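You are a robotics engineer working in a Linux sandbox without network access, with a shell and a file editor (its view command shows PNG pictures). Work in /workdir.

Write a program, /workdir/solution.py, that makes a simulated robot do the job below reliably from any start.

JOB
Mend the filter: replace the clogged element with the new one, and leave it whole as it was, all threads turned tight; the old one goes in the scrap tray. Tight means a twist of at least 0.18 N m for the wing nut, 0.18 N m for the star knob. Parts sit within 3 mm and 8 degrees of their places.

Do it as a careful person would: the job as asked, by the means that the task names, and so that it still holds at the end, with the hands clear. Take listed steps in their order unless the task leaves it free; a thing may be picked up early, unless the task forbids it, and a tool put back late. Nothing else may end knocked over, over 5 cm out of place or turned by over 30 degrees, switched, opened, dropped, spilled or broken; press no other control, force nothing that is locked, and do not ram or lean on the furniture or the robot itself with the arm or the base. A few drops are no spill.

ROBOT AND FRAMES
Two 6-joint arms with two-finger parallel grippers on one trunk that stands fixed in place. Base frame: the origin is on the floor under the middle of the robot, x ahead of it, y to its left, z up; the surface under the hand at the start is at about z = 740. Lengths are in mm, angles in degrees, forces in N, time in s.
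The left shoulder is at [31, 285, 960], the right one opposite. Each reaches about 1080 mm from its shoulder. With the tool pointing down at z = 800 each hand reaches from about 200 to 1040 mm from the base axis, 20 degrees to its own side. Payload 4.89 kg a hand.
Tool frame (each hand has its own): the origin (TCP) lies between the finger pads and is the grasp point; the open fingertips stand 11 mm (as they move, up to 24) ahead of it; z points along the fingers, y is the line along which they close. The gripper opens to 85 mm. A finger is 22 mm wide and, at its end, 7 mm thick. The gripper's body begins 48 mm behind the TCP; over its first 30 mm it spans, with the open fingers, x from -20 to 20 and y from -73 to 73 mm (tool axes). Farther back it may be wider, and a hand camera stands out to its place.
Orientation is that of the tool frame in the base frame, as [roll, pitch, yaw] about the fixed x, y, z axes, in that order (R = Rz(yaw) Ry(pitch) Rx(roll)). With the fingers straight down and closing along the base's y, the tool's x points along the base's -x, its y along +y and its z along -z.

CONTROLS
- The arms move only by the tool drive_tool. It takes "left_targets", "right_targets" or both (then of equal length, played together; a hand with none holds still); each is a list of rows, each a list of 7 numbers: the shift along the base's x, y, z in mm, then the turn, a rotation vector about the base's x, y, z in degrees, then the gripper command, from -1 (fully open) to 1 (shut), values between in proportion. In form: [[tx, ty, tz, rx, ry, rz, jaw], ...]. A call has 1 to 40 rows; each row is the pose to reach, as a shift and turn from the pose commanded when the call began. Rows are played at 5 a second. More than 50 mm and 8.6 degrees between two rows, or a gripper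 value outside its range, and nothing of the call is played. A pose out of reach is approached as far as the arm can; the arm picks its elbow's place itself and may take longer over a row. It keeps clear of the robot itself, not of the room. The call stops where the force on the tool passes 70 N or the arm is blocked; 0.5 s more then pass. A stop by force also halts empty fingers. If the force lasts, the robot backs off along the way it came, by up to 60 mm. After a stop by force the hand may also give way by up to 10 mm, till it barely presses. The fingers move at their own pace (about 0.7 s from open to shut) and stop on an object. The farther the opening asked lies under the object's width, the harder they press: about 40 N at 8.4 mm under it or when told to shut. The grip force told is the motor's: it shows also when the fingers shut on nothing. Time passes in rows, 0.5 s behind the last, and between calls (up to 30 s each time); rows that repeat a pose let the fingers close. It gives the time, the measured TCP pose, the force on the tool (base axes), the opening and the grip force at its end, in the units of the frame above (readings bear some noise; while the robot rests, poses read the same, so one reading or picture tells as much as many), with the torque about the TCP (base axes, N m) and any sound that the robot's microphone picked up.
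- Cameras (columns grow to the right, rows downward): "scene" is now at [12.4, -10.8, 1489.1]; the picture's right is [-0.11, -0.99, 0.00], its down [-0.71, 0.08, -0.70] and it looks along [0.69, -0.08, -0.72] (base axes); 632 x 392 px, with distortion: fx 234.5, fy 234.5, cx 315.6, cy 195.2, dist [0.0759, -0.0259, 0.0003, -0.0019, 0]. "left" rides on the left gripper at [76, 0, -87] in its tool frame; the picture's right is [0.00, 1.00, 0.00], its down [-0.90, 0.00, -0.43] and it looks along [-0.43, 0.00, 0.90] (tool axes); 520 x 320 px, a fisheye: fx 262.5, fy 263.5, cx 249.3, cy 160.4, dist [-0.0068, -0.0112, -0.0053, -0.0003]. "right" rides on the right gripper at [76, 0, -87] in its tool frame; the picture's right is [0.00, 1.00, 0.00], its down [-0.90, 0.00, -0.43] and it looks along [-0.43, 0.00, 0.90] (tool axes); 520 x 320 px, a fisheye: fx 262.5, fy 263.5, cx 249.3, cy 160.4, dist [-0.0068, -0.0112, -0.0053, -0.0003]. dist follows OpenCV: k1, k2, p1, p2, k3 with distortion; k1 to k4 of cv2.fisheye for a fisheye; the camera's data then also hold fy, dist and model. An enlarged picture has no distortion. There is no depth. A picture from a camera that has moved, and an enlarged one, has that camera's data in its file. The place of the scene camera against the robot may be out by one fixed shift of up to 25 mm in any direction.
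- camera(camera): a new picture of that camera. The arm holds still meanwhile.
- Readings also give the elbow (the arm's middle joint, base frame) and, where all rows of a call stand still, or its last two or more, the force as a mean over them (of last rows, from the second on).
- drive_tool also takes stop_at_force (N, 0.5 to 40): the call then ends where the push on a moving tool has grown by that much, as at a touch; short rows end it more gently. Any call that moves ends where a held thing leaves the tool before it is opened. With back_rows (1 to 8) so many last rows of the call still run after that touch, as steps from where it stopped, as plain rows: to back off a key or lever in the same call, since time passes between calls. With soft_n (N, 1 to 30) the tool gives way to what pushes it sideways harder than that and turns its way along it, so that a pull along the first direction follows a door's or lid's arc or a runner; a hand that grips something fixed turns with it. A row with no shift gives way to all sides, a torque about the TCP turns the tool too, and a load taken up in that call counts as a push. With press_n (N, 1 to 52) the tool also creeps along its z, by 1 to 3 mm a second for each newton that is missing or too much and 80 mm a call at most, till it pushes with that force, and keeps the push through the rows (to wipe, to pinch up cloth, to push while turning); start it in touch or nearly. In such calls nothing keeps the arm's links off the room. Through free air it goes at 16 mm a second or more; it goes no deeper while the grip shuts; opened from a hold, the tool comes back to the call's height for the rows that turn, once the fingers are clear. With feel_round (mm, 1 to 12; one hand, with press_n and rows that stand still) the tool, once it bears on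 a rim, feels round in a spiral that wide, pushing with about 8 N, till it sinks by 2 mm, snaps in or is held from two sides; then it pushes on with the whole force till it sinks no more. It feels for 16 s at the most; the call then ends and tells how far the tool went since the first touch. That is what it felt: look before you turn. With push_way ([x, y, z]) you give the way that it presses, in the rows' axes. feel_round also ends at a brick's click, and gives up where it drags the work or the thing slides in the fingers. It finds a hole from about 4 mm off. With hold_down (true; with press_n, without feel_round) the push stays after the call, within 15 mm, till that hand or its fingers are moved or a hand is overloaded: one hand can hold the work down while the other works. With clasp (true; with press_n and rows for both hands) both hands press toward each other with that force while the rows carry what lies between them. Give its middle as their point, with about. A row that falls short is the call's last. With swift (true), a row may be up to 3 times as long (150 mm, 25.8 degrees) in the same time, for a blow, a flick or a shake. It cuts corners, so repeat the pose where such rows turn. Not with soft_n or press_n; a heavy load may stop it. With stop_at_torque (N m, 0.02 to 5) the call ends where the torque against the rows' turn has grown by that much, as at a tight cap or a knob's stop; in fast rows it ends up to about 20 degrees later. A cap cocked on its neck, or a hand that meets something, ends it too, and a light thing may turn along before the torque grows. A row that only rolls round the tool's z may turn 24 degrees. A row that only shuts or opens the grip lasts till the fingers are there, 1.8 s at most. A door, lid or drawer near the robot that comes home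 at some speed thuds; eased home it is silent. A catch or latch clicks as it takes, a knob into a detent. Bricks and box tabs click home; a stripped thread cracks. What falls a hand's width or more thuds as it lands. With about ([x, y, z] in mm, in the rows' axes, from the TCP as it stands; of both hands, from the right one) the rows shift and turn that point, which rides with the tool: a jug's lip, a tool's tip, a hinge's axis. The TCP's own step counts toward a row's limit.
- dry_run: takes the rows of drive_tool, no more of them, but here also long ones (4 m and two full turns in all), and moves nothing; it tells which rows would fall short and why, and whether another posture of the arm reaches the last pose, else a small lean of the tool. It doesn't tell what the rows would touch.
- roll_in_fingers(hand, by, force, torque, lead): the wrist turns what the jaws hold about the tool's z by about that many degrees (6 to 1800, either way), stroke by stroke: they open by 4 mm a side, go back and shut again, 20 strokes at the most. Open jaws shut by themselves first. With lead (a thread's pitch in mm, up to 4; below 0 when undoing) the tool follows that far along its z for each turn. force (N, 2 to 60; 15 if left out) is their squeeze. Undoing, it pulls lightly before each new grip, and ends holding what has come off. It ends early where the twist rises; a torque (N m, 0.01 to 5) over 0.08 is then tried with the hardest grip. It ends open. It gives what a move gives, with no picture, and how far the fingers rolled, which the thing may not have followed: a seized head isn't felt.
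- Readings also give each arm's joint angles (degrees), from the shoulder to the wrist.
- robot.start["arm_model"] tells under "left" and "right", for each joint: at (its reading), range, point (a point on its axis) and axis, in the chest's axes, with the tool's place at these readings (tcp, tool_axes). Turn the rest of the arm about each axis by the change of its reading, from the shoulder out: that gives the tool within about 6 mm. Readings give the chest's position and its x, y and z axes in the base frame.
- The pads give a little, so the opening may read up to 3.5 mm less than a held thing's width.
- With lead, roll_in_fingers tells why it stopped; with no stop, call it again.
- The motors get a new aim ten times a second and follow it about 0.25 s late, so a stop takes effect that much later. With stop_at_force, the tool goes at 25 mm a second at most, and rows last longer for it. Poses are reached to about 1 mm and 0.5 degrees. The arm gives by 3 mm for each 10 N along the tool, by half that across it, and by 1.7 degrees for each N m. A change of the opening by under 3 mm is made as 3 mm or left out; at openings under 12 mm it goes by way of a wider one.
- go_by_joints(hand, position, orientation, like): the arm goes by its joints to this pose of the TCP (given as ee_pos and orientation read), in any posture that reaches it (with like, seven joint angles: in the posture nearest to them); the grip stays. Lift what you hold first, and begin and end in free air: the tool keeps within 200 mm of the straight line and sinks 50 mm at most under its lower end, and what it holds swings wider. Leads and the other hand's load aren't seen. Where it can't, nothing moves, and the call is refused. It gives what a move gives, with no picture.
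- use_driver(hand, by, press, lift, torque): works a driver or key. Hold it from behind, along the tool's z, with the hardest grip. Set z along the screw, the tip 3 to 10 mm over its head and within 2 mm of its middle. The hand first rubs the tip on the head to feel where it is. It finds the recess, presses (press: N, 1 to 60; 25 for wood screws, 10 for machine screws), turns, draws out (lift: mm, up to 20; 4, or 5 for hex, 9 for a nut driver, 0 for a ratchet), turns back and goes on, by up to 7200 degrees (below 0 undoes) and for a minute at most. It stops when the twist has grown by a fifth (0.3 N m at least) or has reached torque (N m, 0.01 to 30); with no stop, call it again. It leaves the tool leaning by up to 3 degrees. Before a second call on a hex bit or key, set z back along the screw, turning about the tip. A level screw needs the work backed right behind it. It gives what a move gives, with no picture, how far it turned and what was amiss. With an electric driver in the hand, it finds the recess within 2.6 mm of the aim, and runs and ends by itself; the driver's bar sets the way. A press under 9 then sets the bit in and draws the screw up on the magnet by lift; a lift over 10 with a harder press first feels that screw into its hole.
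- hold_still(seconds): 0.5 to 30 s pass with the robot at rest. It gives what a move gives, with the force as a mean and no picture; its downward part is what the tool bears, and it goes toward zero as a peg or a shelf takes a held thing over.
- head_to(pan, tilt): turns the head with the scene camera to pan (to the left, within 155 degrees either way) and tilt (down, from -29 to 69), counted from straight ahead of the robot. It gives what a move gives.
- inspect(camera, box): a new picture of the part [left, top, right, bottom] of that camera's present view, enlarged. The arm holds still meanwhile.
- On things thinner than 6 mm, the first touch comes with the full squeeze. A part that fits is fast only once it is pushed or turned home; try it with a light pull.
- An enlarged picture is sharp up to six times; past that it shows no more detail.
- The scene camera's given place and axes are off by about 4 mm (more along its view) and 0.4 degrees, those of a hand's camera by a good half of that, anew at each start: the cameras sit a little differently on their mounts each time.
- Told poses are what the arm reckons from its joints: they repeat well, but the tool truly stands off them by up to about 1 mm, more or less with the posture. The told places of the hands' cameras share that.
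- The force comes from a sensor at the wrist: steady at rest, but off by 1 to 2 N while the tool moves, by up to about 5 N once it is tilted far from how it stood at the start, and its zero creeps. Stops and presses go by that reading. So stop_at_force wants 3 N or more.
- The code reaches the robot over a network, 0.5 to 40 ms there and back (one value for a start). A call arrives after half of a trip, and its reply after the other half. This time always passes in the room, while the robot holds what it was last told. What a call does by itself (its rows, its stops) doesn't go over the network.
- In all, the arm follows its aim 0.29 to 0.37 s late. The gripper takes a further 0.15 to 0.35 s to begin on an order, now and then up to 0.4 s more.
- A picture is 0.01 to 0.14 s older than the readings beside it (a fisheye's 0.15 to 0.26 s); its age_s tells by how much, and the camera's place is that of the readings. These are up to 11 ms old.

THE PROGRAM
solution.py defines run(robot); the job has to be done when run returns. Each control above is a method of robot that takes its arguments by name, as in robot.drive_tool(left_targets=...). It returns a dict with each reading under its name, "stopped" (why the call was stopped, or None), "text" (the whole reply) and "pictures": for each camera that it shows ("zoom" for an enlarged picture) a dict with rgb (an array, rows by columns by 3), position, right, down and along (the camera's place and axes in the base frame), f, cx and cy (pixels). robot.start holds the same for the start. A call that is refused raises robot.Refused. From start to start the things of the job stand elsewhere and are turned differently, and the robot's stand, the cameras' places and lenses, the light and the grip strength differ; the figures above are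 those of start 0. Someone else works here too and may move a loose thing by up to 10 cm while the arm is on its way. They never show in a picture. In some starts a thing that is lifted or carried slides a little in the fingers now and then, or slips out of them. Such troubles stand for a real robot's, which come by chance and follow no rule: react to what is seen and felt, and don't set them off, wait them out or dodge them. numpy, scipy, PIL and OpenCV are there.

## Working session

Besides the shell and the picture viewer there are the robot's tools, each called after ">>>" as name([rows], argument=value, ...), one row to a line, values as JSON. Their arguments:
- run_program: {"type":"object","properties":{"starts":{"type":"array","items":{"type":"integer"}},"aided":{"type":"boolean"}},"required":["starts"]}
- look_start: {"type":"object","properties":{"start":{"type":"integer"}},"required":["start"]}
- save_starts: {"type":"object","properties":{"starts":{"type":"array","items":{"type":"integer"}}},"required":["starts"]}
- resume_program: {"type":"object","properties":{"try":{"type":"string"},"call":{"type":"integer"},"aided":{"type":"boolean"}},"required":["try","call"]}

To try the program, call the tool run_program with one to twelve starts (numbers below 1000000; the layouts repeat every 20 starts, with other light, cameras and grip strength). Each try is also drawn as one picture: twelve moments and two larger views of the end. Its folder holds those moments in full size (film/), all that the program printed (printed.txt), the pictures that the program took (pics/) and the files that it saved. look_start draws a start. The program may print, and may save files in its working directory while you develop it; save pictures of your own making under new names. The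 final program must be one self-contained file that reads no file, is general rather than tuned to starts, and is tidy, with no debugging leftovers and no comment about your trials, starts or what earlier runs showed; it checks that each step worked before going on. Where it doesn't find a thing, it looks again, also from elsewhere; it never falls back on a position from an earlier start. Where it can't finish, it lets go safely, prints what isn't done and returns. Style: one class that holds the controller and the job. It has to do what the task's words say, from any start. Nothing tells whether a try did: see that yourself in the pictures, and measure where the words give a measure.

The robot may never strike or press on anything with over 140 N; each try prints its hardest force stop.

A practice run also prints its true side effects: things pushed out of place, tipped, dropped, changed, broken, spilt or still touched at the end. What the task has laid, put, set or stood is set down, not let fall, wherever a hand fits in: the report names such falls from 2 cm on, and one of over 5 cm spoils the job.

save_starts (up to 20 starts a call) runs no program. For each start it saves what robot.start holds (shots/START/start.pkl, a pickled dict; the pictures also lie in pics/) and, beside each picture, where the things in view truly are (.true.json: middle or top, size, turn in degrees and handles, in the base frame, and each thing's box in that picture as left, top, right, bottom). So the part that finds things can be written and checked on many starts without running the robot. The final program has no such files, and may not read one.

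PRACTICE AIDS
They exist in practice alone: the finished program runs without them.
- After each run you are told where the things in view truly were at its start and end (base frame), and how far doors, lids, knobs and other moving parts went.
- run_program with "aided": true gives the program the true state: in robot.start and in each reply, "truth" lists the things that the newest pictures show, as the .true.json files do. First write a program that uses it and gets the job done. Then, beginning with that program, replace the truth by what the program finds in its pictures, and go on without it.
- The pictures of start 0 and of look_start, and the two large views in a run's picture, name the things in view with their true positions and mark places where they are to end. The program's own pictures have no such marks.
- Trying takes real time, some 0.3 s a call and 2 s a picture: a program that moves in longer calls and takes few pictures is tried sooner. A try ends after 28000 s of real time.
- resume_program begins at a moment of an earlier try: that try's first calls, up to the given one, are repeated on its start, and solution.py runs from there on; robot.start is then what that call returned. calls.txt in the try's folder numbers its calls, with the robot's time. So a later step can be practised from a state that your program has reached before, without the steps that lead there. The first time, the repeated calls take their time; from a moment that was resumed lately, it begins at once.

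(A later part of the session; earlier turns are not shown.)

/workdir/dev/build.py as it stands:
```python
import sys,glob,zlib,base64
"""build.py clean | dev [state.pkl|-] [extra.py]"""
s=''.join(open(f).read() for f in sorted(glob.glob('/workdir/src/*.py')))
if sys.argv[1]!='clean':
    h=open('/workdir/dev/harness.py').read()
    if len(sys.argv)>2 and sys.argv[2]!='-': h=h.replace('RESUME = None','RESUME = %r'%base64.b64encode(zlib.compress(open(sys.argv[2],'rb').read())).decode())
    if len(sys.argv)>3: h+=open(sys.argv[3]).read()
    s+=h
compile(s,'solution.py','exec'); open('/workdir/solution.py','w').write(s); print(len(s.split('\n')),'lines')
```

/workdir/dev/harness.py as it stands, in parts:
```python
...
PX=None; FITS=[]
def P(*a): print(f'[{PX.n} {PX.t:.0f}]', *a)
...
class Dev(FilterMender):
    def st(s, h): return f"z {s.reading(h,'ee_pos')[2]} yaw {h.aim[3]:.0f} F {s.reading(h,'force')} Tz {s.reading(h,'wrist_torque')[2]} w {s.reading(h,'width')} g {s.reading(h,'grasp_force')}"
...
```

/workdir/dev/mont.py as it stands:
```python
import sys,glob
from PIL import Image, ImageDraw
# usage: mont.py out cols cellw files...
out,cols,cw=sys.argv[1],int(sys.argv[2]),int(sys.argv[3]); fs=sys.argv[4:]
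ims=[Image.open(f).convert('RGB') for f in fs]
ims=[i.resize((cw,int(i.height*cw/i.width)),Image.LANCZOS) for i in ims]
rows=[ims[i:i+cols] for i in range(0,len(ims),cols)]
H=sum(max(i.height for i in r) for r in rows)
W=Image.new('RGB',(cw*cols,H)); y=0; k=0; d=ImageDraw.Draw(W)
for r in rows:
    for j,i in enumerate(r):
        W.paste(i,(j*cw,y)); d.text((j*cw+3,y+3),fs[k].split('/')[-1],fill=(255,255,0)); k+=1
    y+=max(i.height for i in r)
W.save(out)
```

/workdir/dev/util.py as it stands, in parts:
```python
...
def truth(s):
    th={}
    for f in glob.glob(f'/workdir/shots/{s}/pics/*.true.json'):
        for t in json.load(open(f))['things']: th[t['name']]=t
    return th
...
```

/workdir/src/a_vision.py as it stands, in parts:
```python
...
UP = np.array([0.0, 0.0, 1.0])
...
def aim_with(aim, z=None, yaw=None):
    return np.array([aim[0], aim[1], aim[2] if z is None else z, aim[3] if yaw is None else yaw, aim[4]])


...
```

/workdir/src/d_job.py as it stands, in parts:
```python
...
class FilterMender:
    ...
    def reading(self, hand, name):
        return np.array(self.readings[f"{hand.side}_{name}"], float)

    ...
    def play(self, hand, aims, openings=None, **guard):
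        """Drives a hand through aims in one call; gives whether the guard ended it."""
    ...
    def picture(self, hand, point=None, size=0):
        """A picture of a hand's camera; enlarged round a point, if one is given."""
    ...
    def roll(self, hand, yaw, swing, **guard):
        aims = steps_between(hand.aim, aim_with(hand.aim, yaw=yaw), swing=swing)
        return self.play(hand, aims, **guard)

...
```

View /tmp/o.png

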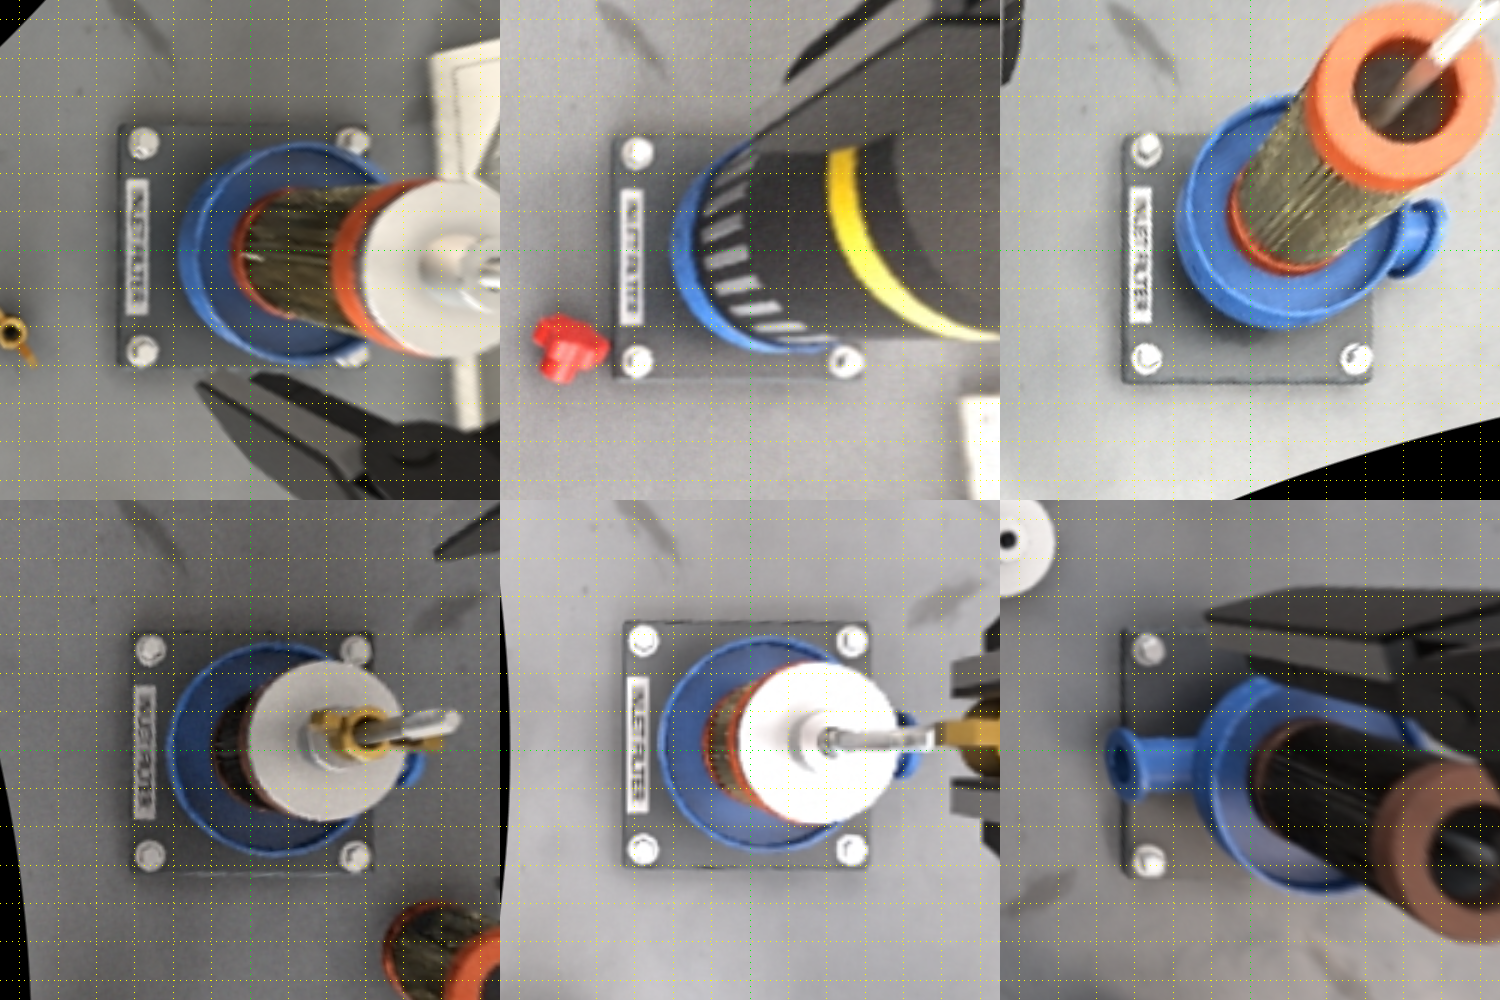

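```bash
cd /workdir; grep -n "" runs/028_start13/printed.txt | sed -n '40,100p' | cut -c1-260; sed -n '150,175p;250,260p' runs/028_start13/calls.txt | cut -c1-200
```

```text
40:[87 223]   grasp r wing nut [718.02  19.34 885.68  89.91   0.  ] z 885.9 yaw 90 F [4.7 0.5 0.2] Tz -0.04 w 16.0 g 34.2
41:[147 394]   unscrew -7N -8N -8N -8N -8N -7N -7N -8N -7N -7N -8N -8N -3N -3N -4N -4N -4N -4N -4N -4N
42:trouble: the wing nut does not come off
43:[151 398]   match r star knob [0.17, 0.27] NONE [750.31 299.65 739.7 ] 
44:[153 398]   match l star knob [0.72, 0.53] [521.19 -18.56 739.7 ] -1 t0 err [-0.81 -3.56 -0.3 ] tilt 0 dyaw 0
45:[154 398]   match r hood [0.78, 0.33] [ 638.74 -195.93  739.7 ] -0 t0 err [-2.26  0.07 -0.3 ] tilt 0
46:[157 415]   match r new element [0.7, 0.32] [819.07 -89.56 739.7 ] -0 t0 err [-1.93 -2.56 -0.3 ] tilt 0
47:[159 420]   match r wing nut [0.65] [718.25  19.46 867.44] 168 t0 err [-1.75 -0.54  0.44] tilt 0 dyaw -0
48:[162 430]   grasp r wing nut [718.25  19.46 893.14 -12.48   0.  ] z 893.8 yaw -12 F [1.2 2.7 0. ] Tz -0.02 w 16.0 g 34.4
49:[163 433]    STOP stopped in row 9 (right hand): the held thing left the tool; the commanded pose is now the measured one
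50:[163 433]   unscrew 
51:trouble: stopped in row 9 (right hand): the held thing left the tool; the commanded pose is now the measured one
52:[167 437]   match r star knob [0.69, 0.39] [519.9  -14.64 739.7 ] -1 t0 err [-2.1   0.36 -0.3 ] tilt 0 dyaw -0
53:[168 437]   match r hood [0.78, 0.32] [ 638.77 -195.91  739.7 ] -0 t0 err [-2.23  0.09 -0.3 ] tilt 0
54:[169 437]   match r new element [0.72, 0.3] [818.37 -87.86 739.7 ] -0 t0 err [-2.63 -0.86 -0.3 ] tilt 0
55:[172 451]   match r wing nut [0.63] [717.9   19.33 867.33] 147 t0 err [-2.1  -0.67  0.33] tilt 0 dyaw -0
56:[175 459]   grasp r wing nut [717.9   19.33 893.03 -33.35   0.  ] z 893.0 yaw -33 F [1.7 2.6 0.3] Tz -0.01 w 16.0 g 33.6
57:[182 479]    STOP stopped in row 8 (right hand): the held thing left the tool; the commanded pose is now the measured one
58:[182 479]   unscrew -4N -4N
59:trouble: stopped in row 8 (right hand): the held thing left the tool; the commanded pose is now the measured one
60:[186 483]   match r star knob [0.69, 0.4] [520.17 -14.29 739.7 ] -1 t0 err [-1.83  0.71 -0.3 ] tilt 0 dyaw -0
61:[187 483]   match r hood [0.79, 0.31] [ 638.9  -195.76  739.7 ] -0 t0 err [-2.1   0.24 -0.3 ] tilt 0
62:[188 483]   match r new element [0.72, 0.23] [818.55 -87.56 739.7 ] -0 t0 err [-2.45 -0.56 -0.3 ] tilt 0
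63:[191 497]   match r wing nut [0.65] [718.16  19.46 867.46] 16 t0 err [-1.84 -0.54  0.46] tilt 0 dyaw -0
64:[194 506]   grasp r wing nut [718.16  19.46 893.16  15.76   0.  ] z 893.5 yaw 16 F [0.7 0.  0.7] Tz -0.02 w 16.0 g 34.3
65:[195 508]    STOP stopped in row 8 (right hand): the held thing left the tool; the commanded pose is now the measured one
66:[195 508]   unscrew 
67:trouble: stopped in row 8 (right hand): the held thing left the tool; the commanded pose is now the measured one
68:[199 512]   match r star knob [0.69, 0.4] [519.99 -14.41 739.7 ] -1 t0 err [-2.01  0.59 -0.3 ] tilt 0 dyaw -0
69:[200 512]   match r hood [0.79, 0.33] [ 638.78 -196.09  739.7 ] -0 t0 err [-2.22 -0.09 -0.3 ] tilt 0
70:[201 512]   match r new element [0.71, 0.19] [818.46 -87.88 739.7 ] -0 t0 err [-2.54 -0.88 -0.3 ] tilt 0
71:[204 525]   match r wing nut [0.53] [718.11  19.53 867.82] 16 t0 err [-1.89 -0.47  0.82] tilt 0 dyaw -0
72:[207 532]   grasp r wing nut [718.11  19.53 893.52  15.76   0.  ] z 893.6 yaw 16 F [ 0.3 -0.9  0.2] Tz -0.01 w 16.0 g 34.1
73:[208 535]    STOP stopped in row 8 (right hand): the held thing left the tool; the commanded pose is now the measured one
74:[208 535]   unscrew 
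75:trouble: stopped in row 8 (right hand): the held thing left the tool; the commanded pose is now the measured one
76:[212 539]   match r star knob [0.68, 0.39] [519.89 -14.65 739.7 ] 59 t0 err [-2.11  0.35 -0.3 ] tilt 0 dyaw -0
77:[213 539]   match r hood [0.78, 0.32] [ 638.83 -196.09  739.7 ] -0 t0 err [-2.17 -0.09 -0.3 ] tilt 0
78:[214 539]   match r new element [0.72, 0.24] [818.45 -87.84 739.7 ] -0 t0 err [-2.55 -0.84 -0.3 ] tilt 0
79:[217 552]   match r wing nut [0.53] [718.35  19.35 867.24] 16 t0 err [-1.65 -0.65  0.24] tilt 0 dyaw -0
80:[220 559]   grasp r wing nut [718.35  19.35 892.94  15.75   0.  ] z 893.0 yaw 16 F [-0.1  2.8  0.1] Tz -0.02 w 16.0 g 33.3
81:[221 562]    STOP stopped in row 8 (right hand): the held thing left the tool; the commanded pose is now the measured one
82:[221 562]   unscrew 
83:trouble: stopped in row 8 (right hand): the held thing left the tool; the commanded pose is now the measured one
84:[225 566]   match r star knob [0.7, 0.4] [520.27 -14.24 739.7 ] 59 t0 err [-1.73  0.76 -0.3 ] tilt 0 dyaw -0
85:[226 566]   match r hood [0.78, 0.31] [ 638.84 -195.79  739.7 ] -0 t0 err [-2.16  0.21 -0.3 ] tilt 0
86:[227 566]   match r new element [0.72, 0.24] [818.43 -87.62 739.7 ] -0 t0 err [-2.57 -0.62 -0.3 ] tilt 0
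87:[230 579]   match r wing nut [0.52] [718.24  19.58 867.4 ] 16 t0 err [-1.76 -0.42  0.4 ] tilt 0 dyaw -0
88:[233 586]   grasp r wing nut [718.24  19.58 893.1   15.87   0.  ] z 893.0 yaw 16 F [ 0.4 -0.9  0.4] Tz -0.03 w 16.0 g 33.6
89:[234 589]    STOP stopped in row 8 (right hand): the held thing left the tool; the commanded pose is now the measured one
90:[234 589]   unscrew 
91:trouble: stopped in row 8 (right hand): the held thing left the tool; the commanded pose is now the measured one
92:[238 593]   match r star knob [0.68, 0.38] [519.84 -14.67 739.7 ] 59 t0 err [-2.16  0.33 -0.3 ] tilt 0 dyaw -0
93:[239 593]   match r hood [0.82, 0.42] [ 638.53 -196.17  739.7 ] -0 t0 err [-2.47 -0.17 -0.3 ] tilt 0
94:[240 593]   match r new element [0.7, 0.2] [818.48 -87.86 739.7 ] -0 t0 err [-2.52 -0.86 -0.3 ] tilt 0
95:[243 608]   match r wing nut [0.53] [718.06  19.44 867.65] 16 t0 err [-1.94 -0.56  0.65] tilt 0 dyaw -0
96:[246 615]   grasp r wing nut [718.06  19.44 893.35  15.78   0.  ] z 893.4 yaw 16 F [-0.1  1.5  0.4] Tz -0.02 w 16.0 g 33.7
97:[247 617]    STOP stopped in row 8 (right hand): the held thing left the tool; the commanded pose is now the measured one
98:[247 617]   unscrew 
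99:trouble: stopped in row 8 (right hand): the held thing left the tool; the commanded pose is now the measured one
100:[251 621]   match r star knob [0.69, 0.37] [520.18 -14.67 739.7 ] -1 t0 err [-1.82  0.33 -0.3 ] tilt 0 dyaw -0
150 397.8 s camera
151 397.9 s inspect
152 404.7 s camera
153 404.8 s inspect
154 410.7 s inspect
155 414.8 s drive_tool
156 414.9 s camera
157 415.0 s inspect
158 420.5 s drive_tool
159 420.5 s inspect
160 425.2 s drive_tool
161 428.7 s drive_tool
162 430.4 s drive_tool
163 433.0 s drive_tool
164 434.9 s drive_tool
165 437.0 s drive_tool
166 437.0 s camera
167 437.1 s inspect
168 440.6 s inspect
169 441.9 s inspect
170 446.9 s drive_tool
171 450.6 s drive_tool
172 450.7 s inspect
173 453.1 s drive_tool
174 456.8 s drive_tool
175 458.7 s drive_tool
250 621.2 s camera
251 621.3 s inspect
252 626.3 s inspect
253 628.1 s inspect
254 634.0 s drive_tool
255 637.5 s drive_tool
256 637.5 s inspect
257 638.4 s camera
258 638.5 s inspect
259 644.3 s camera
260 644.3 s inspect
```

```bash
cd /workdir; for s in 5 6 7 8 10 11 13 15 16 17 18 19; do echo == $s; grep -n "left the\|STEP" runs/028_start$s/printed.txt | grep -B1 "left the" | cut -c1-150 | head -12; done
```

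```text
== 5
== 6
== 7
71:[185 480] STEP install retaining plate
76:[193 497]    STOP stopped in row 3 (right hand): the held thing left the tool; the commanded pose is now the measured one
77:trouble: stopped in row 3 (right hand): the held thing left the tool; the commanded pose is now the measured one
== 8
== 10
== 11
52:[149 398] STEP scrap clogged element
57:[160 422]    STOP stopped in row 10 (left hand): the held thing left the tool; the commanded pose is now the measured one
58:trouble: stopped in row 10 (left hand): the held thing left the tool; the commanded pose is now the measured one
--
135:[328 875] STEP install star knob
141:[340 908]    STOP stopped in row 6 (right hand): the held thing left the tool; the commanded pose is now the measured one
142:trouble: stopped in row 6 (right hand): the held thing left the tool; the commanded pose is now the measured one
== 13
38:[82 210] STEP remove wing nut
49:[163 433]    STOP stopped in row 9 (right hand): the held thing left the tool; the commanded pose is now the measured one
51:trouble: stopped in row 9 (right hand): the held thing left the tool; the commanded pose is now the measured one
57:[182 479]    STOP stopped in row 8 (right hand): the held thing left the tool; the commanded pose is now the measured one
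59:trouble: stopped in row 8 (right hand): the held thing left the tool; the commanded pose is now the measured one
65:[195 508]    STOP stopped in row 8 (right hand): the held thing left the tool; the commanded pose is now the measured one
67:trouble: stopped in row 8 (right hand): the held thing left the tool; the commanded pose is now the measured one
73:[208 535]    STOP stopped in row 8 (right hand): the held thing left the tool; the commanded pose is now the measured one
75:trouble: stopped in row 8 (right hand): the held thing left the tool; the commanded pose is now the measured one
81:[221 562]    STOP stopped in row 8 (right hand): the held thing left the tool; the commanded pose is now the measured one
83:trouble: stopped in row 8 (right hand): the held thing left the tool; the commanded pose is now the measured one
89:[234 589]    STOP stopped in row 8 (right hand): the held thing left the tool; the commanded pose is now the measured one
== 15
== 16
18:[23 50] STEP remove star knob
47:[103 250]    STOP stopped in row 23 (right hand): the held thing left the tool; the commanded pose is now the measured one
48:trouble: stopped in row 23 (right hand): the held thing left the tool; the commanded pose is now the measured one
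--
81:[172 465] STEP remove wing nut
86:[219 594]    STOP stopped in row 11 (right hand): the held thing left the tool; the commanded pose is now the measured one
87:trouble: stopped in row 11 (right hand): the held thing left the tool; the commanded pose is now the measured one
== 17
85:[211 525] STEP install wing nut
90:[220 548]    STOP stopped in row 12 (right hand): the held thing left the tool; the commanded pose is now the measured one
91:trouble: stopped in row 12 (right hand): the held thing left the tool; the commanded pose is now the measured one
== 18
== 19
```

```bash
cd /workdir; grep -h "unscrew -" runs/028_start*/printed.txt | cut -c1-200; ls runs/028_start13/*.pkl; cat > /tmp/x.py <<'E'
def EXTRA(m):
    h=m.hands[1]; m.count=20
    h.opening=0
    r=m.robot.hold_still(seconds=0.5); m.readings.update(r); P(m.st(h), PX.truth.get('wing nut'))
    for k in range(14):
        try: m.roll(h, h.aim[3]+23, 23.5)
        except RuntimeError as e: P('E',e)
        m.picture(h, m.axis+UP*135, 30)
        P(m.st(h), m.reading(h,'wrist_torque'), {k:v for k,v in PX.truth.get('wing nut').items() if k in('centre','yaw','tilt')})
    z=h.aim[2]
    for k in range(1,8):
        try: m.play(h,[aim_with(h.aim,z+2*k)]*3)
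        except RuntimeError as e: P('E',e)
        m.picture(h, m.axis+UP*135, 30)
        P(m.st(h), {k:v for k,v in PX.truth.get('wing nut').items() if k in('centre','yaw','tilt')})
E
python3 dev/build.py dev runs/028_start13/state_82.pkl /tmp/x.py
```

```text
[53 144]   unscrew -6N -6N -6N -7N -6N -6N -8N -1N
[120 325]   unscrew -7N -6N -6N -7N -6N -7N -6N -6N -7N -7N -7N -2N
[53 142]   unscrew -7N -9N -7N -9N -5N -9N -8N -0N
[123 333]   unscrew -8N -9N -6N -6N -7N -7N -7N -7N -7N -7N -7N -6N -2N
[56 141]   unscrew -6N -5N -6N -4N -5N -5N -4N -0N
[147 394]   unscrew -7N -8N -8N -8N -8N -7N -7N -8N -7N -7N -8N -8N -3N -3N -4N -4N -4N -4N -4N -4N
[182 479]   unscrew -4N -4N
[55 144]   unscrew -5N -6N -5N -7N -6N -7N -6N -2N
[122 324]   unscrew -7N -6N -7N -7N -7N -7N -8N -8N -7N -8N -6N -1N
[53 144]   unscrew -8N -7N -7N -6N -6N -6N -7N -2N
[216 586]   unscrew -7N -6N -7N -6N -7N -7N -7N -7N -7N -6N -6N -7N -2N
[62 157]   unscrew -5N -8N -6N -7N -6N -6N -6N -2N
[132 342]   unscrew -4N -6N -6N -6N -5N -5N -6N -6N -5N -6N -6N -5N -2N
[59 153]   unscrew -4N -5N -4N -5N -8N -8N -5N -0N
[126 337]   unscrew -9N -9N -8N -8N -9N -8N -11N -8N -8N -9N -8N -0N
[55 139]   unscrew -6N -6N -6N -6N -7N -7N -8N -1N
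[122 317]   unscrew -5N -5N -6N -9N -6N -6N -6N -5N -6N -6N -4N -0N
[53 144]   unscrew -6N -6N -8N -6N -6N -6N -6N -1N
[120 325]   unscrew -6N -5N -6N -6N -6N -6N -6N -6N -6N -6N -6N -2N
[53 140]   unscrew -6N -7N -8N -7N -7N -6N -7N -2N
[123 323]   unscrew -8N -6N -5N -6N -7N -7N -7N -7N -7N -10N -6N -7N -0N
[52 142]   unscrew -6N -7N -7N -7N -7N -8N -6N -2N
[122 330]   unscrew -6N -7N -7N -7N -8N -6N -6N -9N -7N -7N -7N -7N -1N
[53 142]   unscrew -7N -7N -4N -6N -9N -6N -7N -1N
[120 323]   unscrew -7N -8N -8N -8N -8N -8N -8N -8N -8N -8N -9N -1N
runs/028_start13/fits.pkl
runs/028_start13/state_0.pkl
runs/028_start13/state_257.pkl
runs/028_start13/state_26.pkl
runs/028_start13/state_67.pkl
runs/028_start13/state_8.pkl
runs/028_start13/state_82.pkl
1341 lines
```

>>> resume_program(try="028_start13", call=162, aided=true)

```text
start 13: the program ran to its end; ended at 456 s after 44 calls; force stops 0; side effects: none; picture: runs/029_start13/film.png
truly, at the start (base frame, mm): new element middle [821.0, -87.0, 772.0], turned 157.0 degrees; filter hood middle [720.0, 20.0, 843.0], turned -90.0 degrees; star knob middle [720.0, 20.0, 919.0], turned -90.0 degrees; scrap top [800.0, 380.0, 744.0], turned -90.0 degrees
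truly, at the end (base frame, mm): new element middle [821.0, -87.0, 772.0], turned 157.0 degrees; retaining plate middle [720.0, 20.0, 849.0], turned -90.0 degrees; filter hood middle [641.0, -196.0, 803.0], turned -91.0 degrees; wing nut middle [720.0, 20.0, 877.0], turned -170.0 degrees; star knob middle [522.0, -15.0, 753.0], turned 179.0 degrees; clogged element middle [720.0, 20.0, 812.0], turned -90.0 degrees; scrap top [800.0, 380.0, 744.0], turned -90.0 degrees; leaflet middle [989.0, -149.0, 873.0], turned -86.0 degrees; scrap tray middle [800.0, 380.0, 755.0], turned -90.0 degrees
asured one
[95 439] E stopped in row 1 (right hand): the held thing left the tool; the commanded pose is now the measured one
[96 439] z 892.2 yaw 124 F [-0.5 -1.5  0.3] Tz -0.02 w 0.0 g 25.6 [-0.06 -0.03 -0.02] {'centre': [720.0, 20.0, 877.0], 'yaw': 169.0, 'tilt': 0}
[98 440] z 892.1 yaw 147 F [ 6.7 -1.5 -0.1] Tz -0.14 w 0.0 g 26.2 [-0.05  0.13 -0.14] {'centre': [720.0, 20.0, 877.0], 'yaw': 169.0, 'tilt': 0}
[100 441] z 893.0 yaw 170 F [ 6.8 -3.5 -0.2] Tz -0.09 w 0.0 g 26.4 [-0.12 -0.08 -0.09] {'centre': [720.0, 20.0, 877.0], 'yaw': 169.0, 'tilt': 0}
[102 442] z 894.0 yaw 193 F [25.5 12.3  1.4] Tz -0.59 w 0.0 g 25.5 [-1.2   0.26 -0.59] {'centre': [720.0, 20.0, 877.0], 'yaw': -178.0, 'tilt': 0}
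[103 443] E the arm fell short
[104 443] z 894.0 yaw 197 F [29.5 13.   0.6] Tz -0.68 w 0.0 g 25.6 [-0.84  0.35 -0.68] {'centre': [720.0, 20.0, 878.0], 'yaw': -170.0, 'tilt': 1}
[105 444] E the arm fell short
[106 444] z 894.0 yaw 197 F [31.  10.9  0.6] Tz -0.67 w 0.0 g 25.7 [-0.78  0.32 -0.67] {'centre': [720.0, 20.0, 878.0], 'yaw': -170.0, 'tilt': 1}
[107 445] E the arm fell short
[108 445] z 894.0 yaw 197 F [31.  11.2  0.2] Tz -0.69 w 0.0 g 25.8 [-0.76  0.31 -0.69] {'centre': [720.0, 20.0, 878.0], 'yaw': -170.0, 'tilt': 1}
[109 446] E the arm fell short
[110 446] z 894.0 yaw 197 F [30.7  8.3  0.5] Tz -0.66 w 0.0 g 25.9 [-0.69  0.26 -0.66] {'centre': [720.0, 20.0, 878.0], 'yaw': -170.0, 'tilt': 1}
[111 447] E the arm fell short
[112 447] z 894.0 yaw 197 F [31.1  5.8  0.8] Tz -0.6 w 0.0 g 25.9 [-0.66  0.34 -0.6 ] {'centre': [720.0, 20.0, 878.0], 'yaw': -169.0, 'tilt': 1}
[114 448] z 894.0 yaw 197 F [31.3  6.4 -3.1] Tz -0.55 w 0.0 g 25.8 {'centre': [720.0, 20.0, 878.0], 'yaw': -169.0, 'tilt': 1}
[116 449] z 894.0 yaw 197 F [31.8  6.7 -7.3] Tz -0.58 w 0.0 g 25.7 {'centre': [720.0, 20.0, 878.0], 'yaw': -169.0, 'tilt': 1}
[118 451] z 894.0 yaw 197 F [ 32.5   7.3 -10.7] Tz -0.58 w 0.0 g 26.0 {'centre': [720.0, 20.0, 878.0], 'yaw': -169.0, 'tilt': 1}
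[120 452] z 894.4 yaw 197 F [ 33.4   4.8 -13. ] Tz -0.54 w 0.0 g 26.2 {'centre': [720.0, 20.0, 878.0], 'yaw': -169.0, 'tilt': 2}
[122 453] z 895.1 yaw 197 F [ 34.9   5.5 -16.5] Tz -0.59 w 0.0 g 26.0 {'centre': [720.0, 20.0, 878.0], 'yaw': -170.0, 'tilt': 4}
[124 455] z 895.4 yaw 197 F [ 35.7   6.2 -18. ] Tz -0.62 w 0.0 g 26.1 {'centre': [720.0, 20.0, 878.0], 'yaw': -171.0, 'tilt': 5}
[126 456] z 896.1 yaw 197 F [ 36.7   6.9 -21. ] Tz -0.64 w 0.0 g 25.7 {'centre': [720.0, 20.0, 877.0], 'yaw': -170.0, 'tilt': 0}
[126 456] END
```

```bash
cd /workdir; head -14 runs/029_start13/printed.txt | cut -c1-220; ls runs/029_start13/pics | head -20; python3 dev/mont.py /tmp/m.png 4 300 $(ls runs/029_start13/pics/*zoom.png | head -8)
```

```text
[84 432] z 893.9 yaw -12 F [1.2 2.6 0.1] Tz -0.01 w 16.0 g 33.8 None
[86 433] z 893.8 yaw 11 F [0.2 2.5 0.2] Tz -0.16 w 16.0 g 33.8 [ 0.07  0.02 -0.16] {'centre': [720.0, 20.0, 877.0], 'yaw': 170.0, 'tilt': 0}
[88 434] z 893.8 yaw 34 F [2.7 5.6 0.1] Tz -1.85 w 23.1 g 33.7 [ 0.02  0.01 -1.85] {'centre': [720.0, 20.0, 877.0], 'yaw': 170.0, 'tilt': 0}
[90 435] z 892.1 yaw 57 F [-17.7  -9.    1.2] Tz -0.82 w 29.2 g 33.6 [-0.21  0.29 -0.82] {'centre': [720.0, 20.0, 877.0], 'yaw': 170.0, 'tilt': 0}
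[92 436] z 892.3 yaw 80 F [  6.9 -25.4  -8.3] Tz -0.28 w 16.8 g 20.1 [-0.19 -0.83 -0.28] {'centre': [720.0, 20.0, 877.0], 'yaw': 168.0, 'tilt': 0}
[94 437] z 892.0 yaw 103 F [  7.2 -39.2   0.3] Tz 0.01 w 0.0 g 24.3 [-0.78 -0.07  0.01] {'centre': [720.0, 20.0, 877.0], 'yaw': 167.0, 'tilt': 0}
[95 439]    STOP stopped in row 1 (right hand): the held thing left the tool; the commanded pose is now the measured one
[95 439] E stopped in row 1 (right hand): the held thing left the tool; the commanded pose is now the measured one
[96 439] z 892.2 yaw 124 F [-0.5 -1.5  0.3] Tz -0.02 w 0.0 g 25.6 [-0.06 -0.03 -0.02] {'centre': [720.0, 20.0, 877.0], 'yaw': 169.0, 'tilt': 0}
[98 440] z 892.1 yaw 147 F [ 6.7 -1.5 -0.1] Tz -0.14 w 0.0 g 26.2 [-0.05  0.13 -0.14] {'centre': [720.0, 20.0, 877.0], 'yaw': 169.0, 'tilt': 0}
[100 441] z 893.0 yaw 170 F [ 6.8 -3.5 -0.2] Tz -0.09 w 0.0 g 26.4 [-0.12 -0.08 -0.09] {'centre': [720.0, 20.0, 877.0], 'yaw': 169.0, 'tilt': 0}
[102 442] z 894.0 yaw 193 F [25.5 12.3  1.4] Tz -0.59 w 0.0 g 25.5 [-1.2   0.26 -0.59] {'centre': [720.0, 20.0, 877.0], 'yaw': -178.0, 'tilt': 0}
[103 443] E the arm fell short
[104 443] z 894.0 yaw 197 F [29.5 13.   0.6] Tz -0.68 w 0.0 g 25.6 [-0.84  0.35 -0.68] {'centre': [720.0, 20.0, 878.0], 'yaw': -170.0, 'tilt': 1}
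202_zoom.json
202_zoom.png
204_zoom.json
204_zoom.png
206_zoom.json
206_zoom.png
208_zoom.json
208_zoom.png
210_zoom.json
210_zoom.png
212_zoom.json
212_zoom.png
214_zoom.json
214_zoom.png
216_zoom.json
216_zoom.png
218_zoom.json
218_zoom.png
221_zoom.json
221_zoom.png
```

View /tmp/m.png

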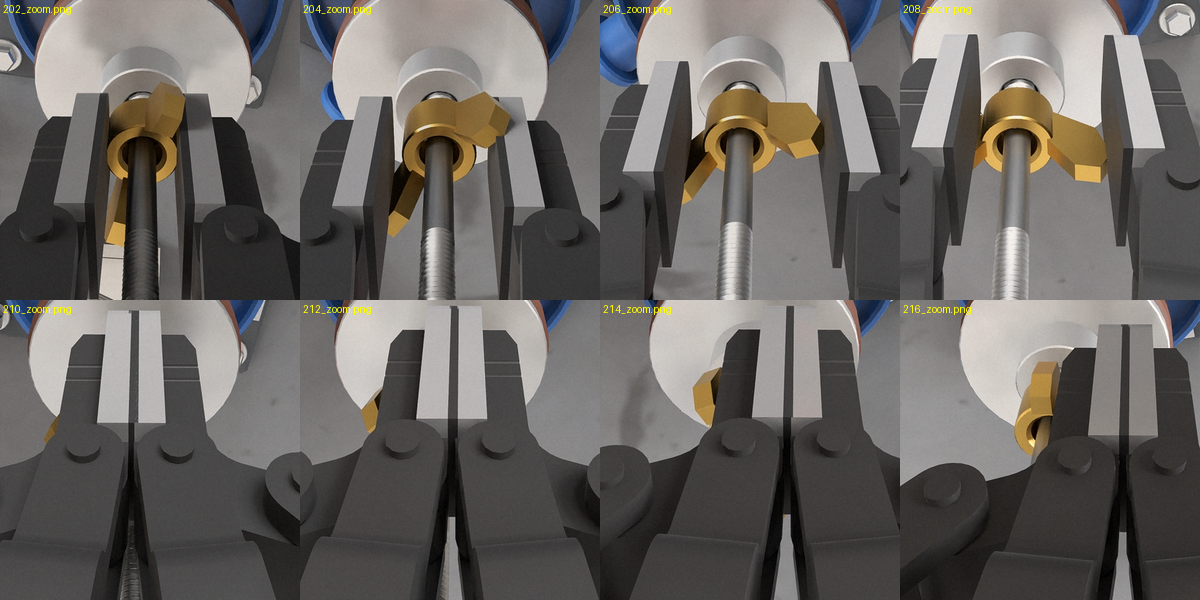

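```bash
cd /workdir; cat > /tmp/x.py <<'E'
def EXTRA(m):
    h=m.hands[1]; m.count=20
    h.opening=0
    r=m.robot.hold_still(seconds=0.5); m.readings.update(r); P(m.st(h))
    z=h.aim[2]
    for k in range(1,9):
        try: m.play(h,[aim_with(h.aim,z+1.5*k)]*3)
        except RuntimeError as e: P('E',e)
        m.picture(h, m.axis+UP*135, 30)
        P(m.st(h), {k:v for k,v in PX.truth.get('wing nut').items() if k in('centre','yaw','tilt')})
E
python3 dev/build.py dev runs/028_start13/state_82.pkl /tmp/x.py; sed -n '118,130p' runs/028_start13/calls.txt
```

```text
1336 lines
118 311.0 s drive_tool
119 312.5 s drive_tool
120 317.2 s drive_tool
121 319.5 s drive_tool
122 321.0 s drive_tool
123 325.7 s drive_tool
124 328.0 s drive_tool
125 329.5 s drive_tool
126 334.2 s drive_tool
127 336.5 s drive_tool
128 337.9 s drive_tool
129 342.6 s drive_tool
130 345.0 s drive_tool
```

>>> resume_program(try="028_start13", call=162, aided=true)

```text
start 13: the program ran to its end; ended at 443 s after 18 calls; force stops 0; side effects: fl wing is still touched; picture: runs/030_start13/film.png
truly, at the start (base frame, mm): new element middle [821.0, -87.0, 772.0], turned 157.0 degrees; filter hood middle [720.0, 20.0, 843.0], turned -90.0 degrees; star knob middle [720.0, 20.0, 919.0], turned -90.0 degrees; scrap top [800.0, 380.0, 744.0], turned -90.0 degrees
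truly, at the end (base frame, mm): new element middle [821.0, -87.0, 772.0], turned 157.0 degrees; retaining plate middle [720.0, 20.0, 849.0], turned -90.0 degrees; filter hood middle [641.0, -196.0, 803.0], turned -91.0 degrees; wing nut middle [720.0, 19.0, 888.0], turned 168.0 degrees; star knob middle [522.0, -15.0, 753.0], turned 179.0 degrees; clogged element middle [720.0, 20.0, 812.0], turned -90.0 degrees; scrap top [800.0, 380.0, 744.0], turned -90.0 degrees; leaflet middle [989.0, -149.0, 873.0], turned -86.0 degrees; scrap tray middle [800.0, 380.0, 755.0], turned -90.0 degrees
[84 432] z 893.9 yaw -12 F [1.2 2.6 0.1] Tz -0.01 w 16.0 g 33.8
[86 434] z 893.9 yaw -12 F [ 0.5  3.5 -1.7] Tz -0.02 w 16.0 g 33.8 {'centre': [720.0, 20.0, 877.0], 'yaw': 168.0, 'tilt': 0}
[88 435] z 896.2 yaw -12 F [-0.4  1.9  0.2] Tz -0.02 w 16.0 g 33.7 {'centre': [720.0, 19.0, 880.0], 'yaw': 168.0, 'tilt': 0}
[90 436] z 897.9 yaw -12 F [-0.4  0.7  0. ] Tz -0.03 w 16.0 g 33.8 {'centre': [720.0, 19.0, 882.0], 'yaw': 168.0, 'tilt': 0}
[92 438] z 899.1 yaw -12 F [-0.1  0.3  0.2] Tz -0.02 w 16.0 g 33.6 {'centre': [720.0, 19.0, 883.0], 'yaw': 168.0, 'tilt': 0}
[94 439] z 900.7 yaw -12 F [-0.3  0.8 -0.4] Tz -0.02 w 16.0 g 34.1 {'centre': [720.0, 19.0, 884.0], 'yaw': 168.0, 'tilt': 0}
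[96 440] z 902.5 yaw -12 F [-0.4  0.6 -0.2] Tz -0.01 w 16.0 g 33.4 {'centre': [720.0, 19.0, 886.0], 'yaw': 168.0, 'tilt': 0}
[98 442] z 903.9 yaw -12 F [ 0.   0.7 -0.3] Tz -0.03 w 16.0 g 33.8 {'centre': [720.0, 19.0, 888.0], 'yaw': 168.0, 'tilt': 0}
[100 443] z 905.1 yaw -12 F [ 0.1  0.9 -0.4] Tz -0.02 w 16.0 g 34.0 {'centre': [720.0, 19.0, 888.0], 'yaw': 168.0, 'tilt': 0}
[100 443] END
```

>>> resume_program(try="028_start13", call=124, aided=true)

```text
start 13: the program ran to its end; ended at 341 s after 18 calls; force stops 0; side effects: fl wing is still touched; picture: runs/031_start13/film.png
truly, at the start (base frame, mm): new element middle [821.0, -87.0, 772.0], turned 157.0 degrees; filter hood middle [720.0, 20.0, 843.0], turned -90.0 degrees; star knob middle [720.0, 20.0, 919.0], turned -90.0 degrees; scrap top [800.0, 380.0, 744.0], turned -90.0 degrees
truly, at the end (base frame, mm): new element middle [821.0, -87.0, 772.0], turned 157.0 degrees; retaining plate middle [720.0, 20.0, 849.0], turned -90.0 degrees; filter hood middle [641.0, -196.0, 803.0], turned -91.0 degrees; wing nut middle [719.0, 19.0, 887.0], turned -8.0 degrees; star knob middle [522.0, -15.0, 753.0], turned 179.0 degrees; clogged element middle [720.0, 20.0, 812.0], turned -90.0 degrees; scrap top [800.0, 380.0, 744.0], turned -90.0 degrees; leaflet middle [989.0, -149.0, 873.0], turned -86.0 degrees; scrap tray middle [800.0, 380.0, 755.0], turned -90.0 degrees
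[84 330] z 893.3 yaw 191 F [11.5  6.3  0.3] Tz 0.0 w 16.0 g 33.7
[86 331] z 894.5 yaw 191 F [11.9  7.9 -0.3] Tz -0.03 w 16.0 g 34.0 {'centre': [720.0, 20.0, 879.0], 'yaw': -10.0, 'tilt': 1}
[88 333] z 895.4 yaw 191 F [ 5.6  4.8 -0.6] Tz -0.01 w 16.0 g 34.1 {'centre': [719.0, 20.0, 880.0], 'yaw': -8.0, 'tilt': 1}
[90 334] z 896.1 yaw 191 F [ 5.9  5.3 -3.4] Tz -0.02 w 16.0 g 33.9 {'centre': [719.0, 20.0, 880.0], 'yaw': -8.0, 'tilt': 1}
[92 335] z 897.1 yaw 191 F [ 5.8  5.6 -3. ] Tz -0.01 w 16.0 g 34.0 {'centre': [719.0, 20.0, 881.0], 'yaw': -8.0, 'tilt': 1}
[94 337] z 899.8 yaw 191 F [ 3.5  2.6 -1.6] Tz -0.02 w 16.0 g 34.0 {'centre': [719.0, 19.0, 884.0], 'yaw': -8.0, 'tilt': 1}
[96 338] z 900.6 yaw 191 F [ 4.   2.9 -1.8] Tz -0.01 w 16.0 g 34.2 {'centre': [719.0, 19.0, 885.0], 'yaw': -8.0, 'tilt': 1}
[98 339] z 902.2 yaw 191 F [ 4.   3.2 -2.4] Tz -0.01 w 16.0 g 34.0 {'centre': [719.0, 19.0, 886.0], 'yaw': -8.0, 'tilt': 1}
[100 341] z 903.2 yaw 191 F [ 4.5  3.1 -1.9] Tz -0.02 w 16.0 g 34.1 {'centre': [719.0, 19.0, 887.0], 'yaw': -8.0, 'tilt': 1}
[100 341] END
```

```bash
cd /workdir; tail -22 runs/028_start13/printed.txt | cut -c1-220; sed -n '262,310p' runs/028_start13/calls.txt | tr '\n' ';'; echo; grep -n "" runs/028_start16/printed.txt | sed -n '18,50p;84,125p' | cut -c1-200
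```

```text
[234 589]   unscrew 
trouble: stopped in row 8 (right hand): the held thing left the tool; the commanded pose is now the measured one
[238 593]   match r star knob [0.68, 0.38] [519.84 -14.67 739.7 ] 59 t0 err [-2.16  0.33 -0.3 ] tilt 0 dyaw -0
[239 593]   match r hood [0.82, 0.42] [ 638.53 -196.17  739.7 ] -0 t0 err [-2.47 -0.17 -0.3 ] tilt 0
[240 593]   match r new element [0.7, 0.2] [818.48 -87.86 739.7 ] -0 t0 err [-2.52 -0.86 -0.3 ] tilt 0
[243 608]   match r wing nut [0.53] [718.06  19.44 867.65] 16 t0 err [-1.94 -0.56  0.65] tilt 0 dyaw -0
[246 615]   grasp r wing nut [718.06  19.44 893.35  15.78   0.  ] z 893.4 yaw 16 F [-0.1  1.5  0.4] Tz -0.02 w 16.0 g 33.7
[247 617]    STOP stopped in row 8 (right hand): the held thing left the tool; the commanded pose is now the measured one
[247 617]   unscrew 
trouble: stopped in row 8 (right hand): the held thing left the tool; the commanded pose is now the measured one
[251 621]   match r star knob [0.69, 0.37] [520.18 -14.67 739.7 ] -1 t0 err [-1.82  0.33 -0.3 ] tilt 0 dyaw -0
[252 621]   match r hood [0.82, 0.35] [ 638.7  -195.91  739.7 ] -0 t0 err [-2.3   0.09 -0.3 ] tilt 0
[253 621]   match r new element [0.72, 0.3] [818.52 -87.82 739.7 ] -0 t0 err [-2.48 -0.82 -0.3 ] tilt 0
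[256 638]   match r wing nut [0.65] [718.07  19.09 867.23] 105 t0 err [-1.93 -0.91  0.23] tilt 0 dyaw -0
trouble: row 1 steps farther than a row can; nothing moved
[257 638] STEP withdraw
[259 638]   match r star knob [0.16, 0.25] NONE [750.31 299.65 739.7 ] 
[261 638]   match l star knob [0.72, 0.53] [521.11 -18.49 739.7 ] -1 t0 err [-0.89 -3.49 -0.3 ] tilt 0 dyaw 0
[262 638]   match r hood [0.8, 0.33] [ 638.96 -196.03  739.7 ] -0 t0 err [-2.04 -0.03 -0.3 ] tilt 0
[263 638]   match r new element [0.72, 0.44] [818.67 -87.96 739.7 ] -0 t0 err [-2.33 -0.96 -0.3 ] tilt 0
not done: take the wing nut off; take the retaining plate off; put the clogged element in the tray; fit the new element; fit the retaining plate; fit the wing nut; fit the hood; fit the star knob; see that the clogged el
[265 657] END
262 650.5 s inspect;263 652.8 s drive_tool;264 657.4 s drive_tool;
18:[23 50] STEP remove star knob
19:[26 57]   match r star knob [0.69] [619.47  20.35 906.7 ] 30 t0 err [-0.53  0.35  0.7 ] tilt 0 dyaw 0
20:[29 65]   grasp r star knob [619.47  20.35 937.7  -30.     0.  ] z 938.3 yaw -30 F [-0.7  1.7  1.5] Tz -0.07 w 32.9 g 30.1
21:[53 144]   unscrew -8N -7N -7N -6N -6N -6N -7N -2N
22:[57 154]   grip star knob [0.21, 0.26] False moved [0. 0. 0.] lean -0.0 foot [ 618.95 -179.8   890.5 ] err [ 1.95 -0.8   7.5 ] tilt 21 dyaw -1
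23:[60 166]   FIRM 26.5
24:[61 167]   touch True +8.5 z 780.6 yaw -0 F [ 0.  -0.2  0.8] Tz 0.01 w 33.1 g 29.6
25:[62 167]   grip star knob [0.22, 0.24] False moved [0. 0. 0.] lean -0.0 foot [ 620.35 -179.88  749.01] err [ 2.35 -0.77  7.  ] tilt 21 dyaw -1
26:trouble: the star knob does not go down on its place
27:[66 172]   match l new element [0.74, 0.41] [ 749.76 -324.92  740.5 ] -0 t0 err [0.76 0.08 0.5 ] tilt 0
28:[68 176]   grip star knob [0.21, 0.28] False moved [0. 0. 0.] lean -0.0 foot [422.55  54.88 890.5 ] err [ 1.55 -0.03  6.5 ] tilt 22 dyaw -1
29:[71 188]   FIRM 26.9
30:[72 189]   touch True +8.9 z 781.0 yaw -0 F [-0.1  0.7  0.4] Tz 0.02 w 33.1 g 30.0
31:[73 189]   grip star knob [0.21, 0.27] False moved [0. 0. 0.] lean -0.0 foot [422.75  55.15 749.4 ] err [1.75 0.13 7.4 ] tilt 21 dyaw -1
32:trouble: the star knob does not go down on its place
33:[77 193]   match l new element [0.74, 0.39] [ 749.73 -324.85  740.5 ] -0 t0 err [0.73 0.15 0.5 ] tilt 0
34:[79 198]   grip star knob [0.24, 0.27] False moved [0. 0. 0.] lean -0.0 foot [ 519.18 -153.03  889.9 ] err [2.25 0.06 6.9 ] tilt 22 dyaw -0
35:[82 210]   FIRM 26.7
36:[83 211]   touch True +8.7 z 780.8 yaw -0 F [ 0.5 -0.4  1.1] Tz 0.01 w 33.1 g 29.8
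37:[84 211]   grip star knob [0.21, 0.25] False moved [0. 0. 0.] lean -0.0 foot [ 519.86 -153.02  749.21] err [1.81 0.07 7.21] tilt 21 dyaw -1
38:trouble: the star knob does not go down on its place
39:[88 216]   match l new element [0.74, 0.34] [ 749.78 -324.86  740.5 ] -0 t0 err [0.78 0.14 0.5 ] tilt 0
40:[90 220]   grip star knob [0.22, 0.27] False moved [0. 0. 0.] lean -0.0 foot [431.14 -48.37 889.9 ] err [ 2.18 -0.3   6.9 ] tilt 22 dyaw -1
41:[93 232]   FIRM 26.5
42:[94 233]   touch True +8.5 z 780.6 yaw -0 F [-0.2 -0.2  0.8] Tz 0.0 w 33.1 g 30.6
43:[95 233]   grip star knob [0.2, 0.28] False moved [0. 0. 0.] lean -0.0 foot [432.16 -48.02 749.01] err [2.11 0.07 7.01] tilt 21 dyaw -1
44:trouble: the star knob does not go down on its place
45:[99 238]   match l new element [0.75, 0.42] [ 749.67 -325.02  740.5 ] -0 t0 err [ 0.67 -0.02  0.5 ] tilt 0
46:[101 242]   grip star knob [0.23, 0.26] False moved [0. 0. 0.] lean -0.0 foot [466.09 149.39 890.6 ] err [ 2.11 -0.57  6.6 ] tilt 22 dyaw -1
47:[103 250]    STOP stopped in row 23 (right hand): the held thing left the tool; the commanded pose is now the measured one
48:trouble: stopped in row 23 (right hand): the held thing left the tool; the commanded pose is now the measured one
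49:[107 254]   match r star knob [0.55, 0.76] [388.71 146.26 766.64] -173 t179 err [-0.18  0.32  0.64] tilt 180 dyaw 0
50:[109 254]   match l new element [0.74, 0.38] [ 749.79 -324.97  740.5 ] -0 t0 err [0.79 0.03 0.5 ] tilt 0
84:[216 586]   unscrew -7N -6N -7N -6N -7N -7N -7N -7N -7N -6N -6N -7N -2N
85:[219 594]    NOTE ['heard: thud']
86:[219 594]    STOP stopped in row 11 (right hand): the held thing left the tool; the commanded pose is now the measured one
87:trouble: stopped in row 11 (right hand): the held thing left the tool; the commanded pose is now the measured one
88:[222 596]   match r star knob [0.71, 0.35] [468.04 149.87 740.5 ] 2 t0 err [0.04 0.87 0.5 ] tilt 0 dyaw -0
89:[223 596]   match r hood [0.78, 0.34] [ 718.31 -149.    740.5 ] -0 t0 err [-0.69  3.    0.5 ] tilt 0
90:[225 596]   match l wing nut [0.52, 0.39] [341.52 224.6  740.5 ] 1 t0 err [-0.48 -4.4   0.5 ] tilt 180 dyaw 10
91:[226 596]   match l new element [0.66, 0.36] [ 750.25 -325.43  740.5 ] -0 t0 err [ 1.25 -0.43  0.5 ] tilt 0
92:[227 596]   match l wing nut [0.52, 0.39] [341.53 224.58 740.5 ] 144 t0 err [-0.47 -4.42  0.5 ] tilt 180 dyaw -27
93:[229 615]   match r wing nut [0.54, 0.35] [344.48 230.08 740.5 ] 174 t0 err [2.48 1.08 0.5 ] tilt 180 dyaw 3
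94:[231 623]   match r wing nut [0.58, 0.34] [344.27 229.34 740.5 ] -9 t0 err [2.27 0.34 0.5 ] tilt 180 dyaw 0
95:[234 636]   match r wing nut [0.53] [347.84 228.17 740.5 ] -9 t0 err [ 5.84 -0.83  0.5 ] tilt 180 dyaw -0
96:[235 638]   grasp r wing nut [344.27 229.34 766.2   -8.72   0.  ] z 766.1 yaw -9 F [-0.4  0.1  0.3] Tz 0.01 w 16.1 g 29.6
97:[238 644]   grip wing nut [0.35, 0.45] True moved [ 5.88  1.05 -7.92] lean 1.2 foot [578.28 218.11 898.19] err [-0.01  0.17  8.19] tilt 179 dyaw -21
98:[241 656]   FIRM 25.8
99:[242 658]   touch True +7.2 z 765.3 yaw 0 F [-0.8  0.4  0.3] Tz 0.01 w 15.6 g 30.1
100:[243 658]   grip wing nut [0.52, 0.52] True moved [ 0.01 -0.09 -0.57] lean 1.2 foot [585.43 217.58 748.23] err [0.45 0.61 8.23] tilt 180 dyaw -0
101:trouble: the wing nut does not go down on its place
102:[246 662]   match r star knob [0.67, 0.34] [467.7  149.61 740.5 ] 2 t0 err [-0.3   0.61  0.5 ] tilt 0 dyaw 0
103:[248 662]   match l hood [0.22, 0.37] NONE [683.6  -63.75 740.5 ] 
104:[249 662]   match l hood [0.76, 0.39] [ 719.72 -151.92  740.5 ] -0 t0 err [0.72 0.08 0.5 ] tilt 0
105:[250 662]   match r new element [0.18, 0.11] NONE [679.6  216.25 740.5 ] 
106:[251 662]   match l new element [0.69, 0.38] [ 749.78 -324.84  740.5 ] -0 t0 err [0.78 0.16 0.5 ] tilt 0
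107:[253 678]   grip wing nut [0.52, 0.57] True moved [-1.58 -1.57  0.16] lean 2.8 foot [818.09  20.84 890.93] err [-0.67  0.04  7.93] tilt 180 dyaw 0
108:[256 690]   FIRM 25.9
109:[257 692]   touch True +7.9 z 765.6 yaw -134 F [ 0.6 -0.4  0.7] Tz 0.01 w 15.6 g 30.4
110:[258 692]   grip wing nut [0.52, 0.53] True moved [ 0.02  0.12 -0.31] lean 2.8 foot [820.72  20.14 748.69] err [-1.3   0.06  8.69] tilt 179 dyaw 0
111:trouble: the wing nut does not go down on its place
112:[261 695]   match r star knob [0.65, 0.46] [471.36 147.37 740.5 ] 2 t0 err [ 3.36 -1.63  0.5 ] tilt 0 dyaw 0
113:[263 695]   match l hood [0.76, 0.38] [ 719.69 -151.99  740.5 ] -0 t0 err [0.69 0.01 0.5 ] tilt 0
114:[264 695]   match r new element [0.25, 0.45] NONE [759.6  -39.75 740.5 ] 
115:[265 695]   match l new element [0.71, 0.32] [ 749.97 -325.65  740.5 ] -0 t0 err [ 0.97 -0.65  0.5 ] tilt 0
116:[267 707]   grip wing nut [0.5, 0.52] True moved [-0.03 -0.27  0.28] lean 2.9 foot [688.35 208.1  890.5 ] err [-0.61 -0.96  8.5 ] tilt 179 dyaw 3
117:[270 719]   FIRM 25.8
118:[271 720]   touch True +7.8 z 765.5 yaw -119 F [-0.2  0.1  1. ] Tz 0.0 w 15.6 g 29.8
119:[272 720]   grip wing nut [0.47, 0.48] True moved [ 0.02  0.18 -0.38] lean 2.9 foot [687.98 208.55 748.67] err [-0.97 -0.41  7.67] tilt 179 dyaw 3
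120:trouble: the wing nut does not go down on its place
121:[276 724]   match l star knob [0.68, 0.53] [468.15 148.61 740.5 ] 2 t0 err [ 0.15 -0.39  0.5 ] tilt 0 dyaw 0
122:[277 724]   match l hood [0.76, 0.38] [ 719.68 -152.05  740.5 ] -0 t0 err [ 0.68 -0.05  0.5 ] tilt 0
123:[278 724]   match r new element [0.21, 0.41] NONE [647.6  136.25 740.5 ] 
124:[279 724]   match l new element [0.71, 0.37] [ 750.05 -325.57  740.5 ] -0 t0 err [ 1.05 -0.57  0.5 ] tilt 0
125:[282 739]   grip wing nut [0.49, 0.5] True moved [-0.08  1.8   1.58] lean 3.0 foot [488.8  -86.58 888.79] err [1.7  0.42 6.79] tilt 179 dyaw 0
```

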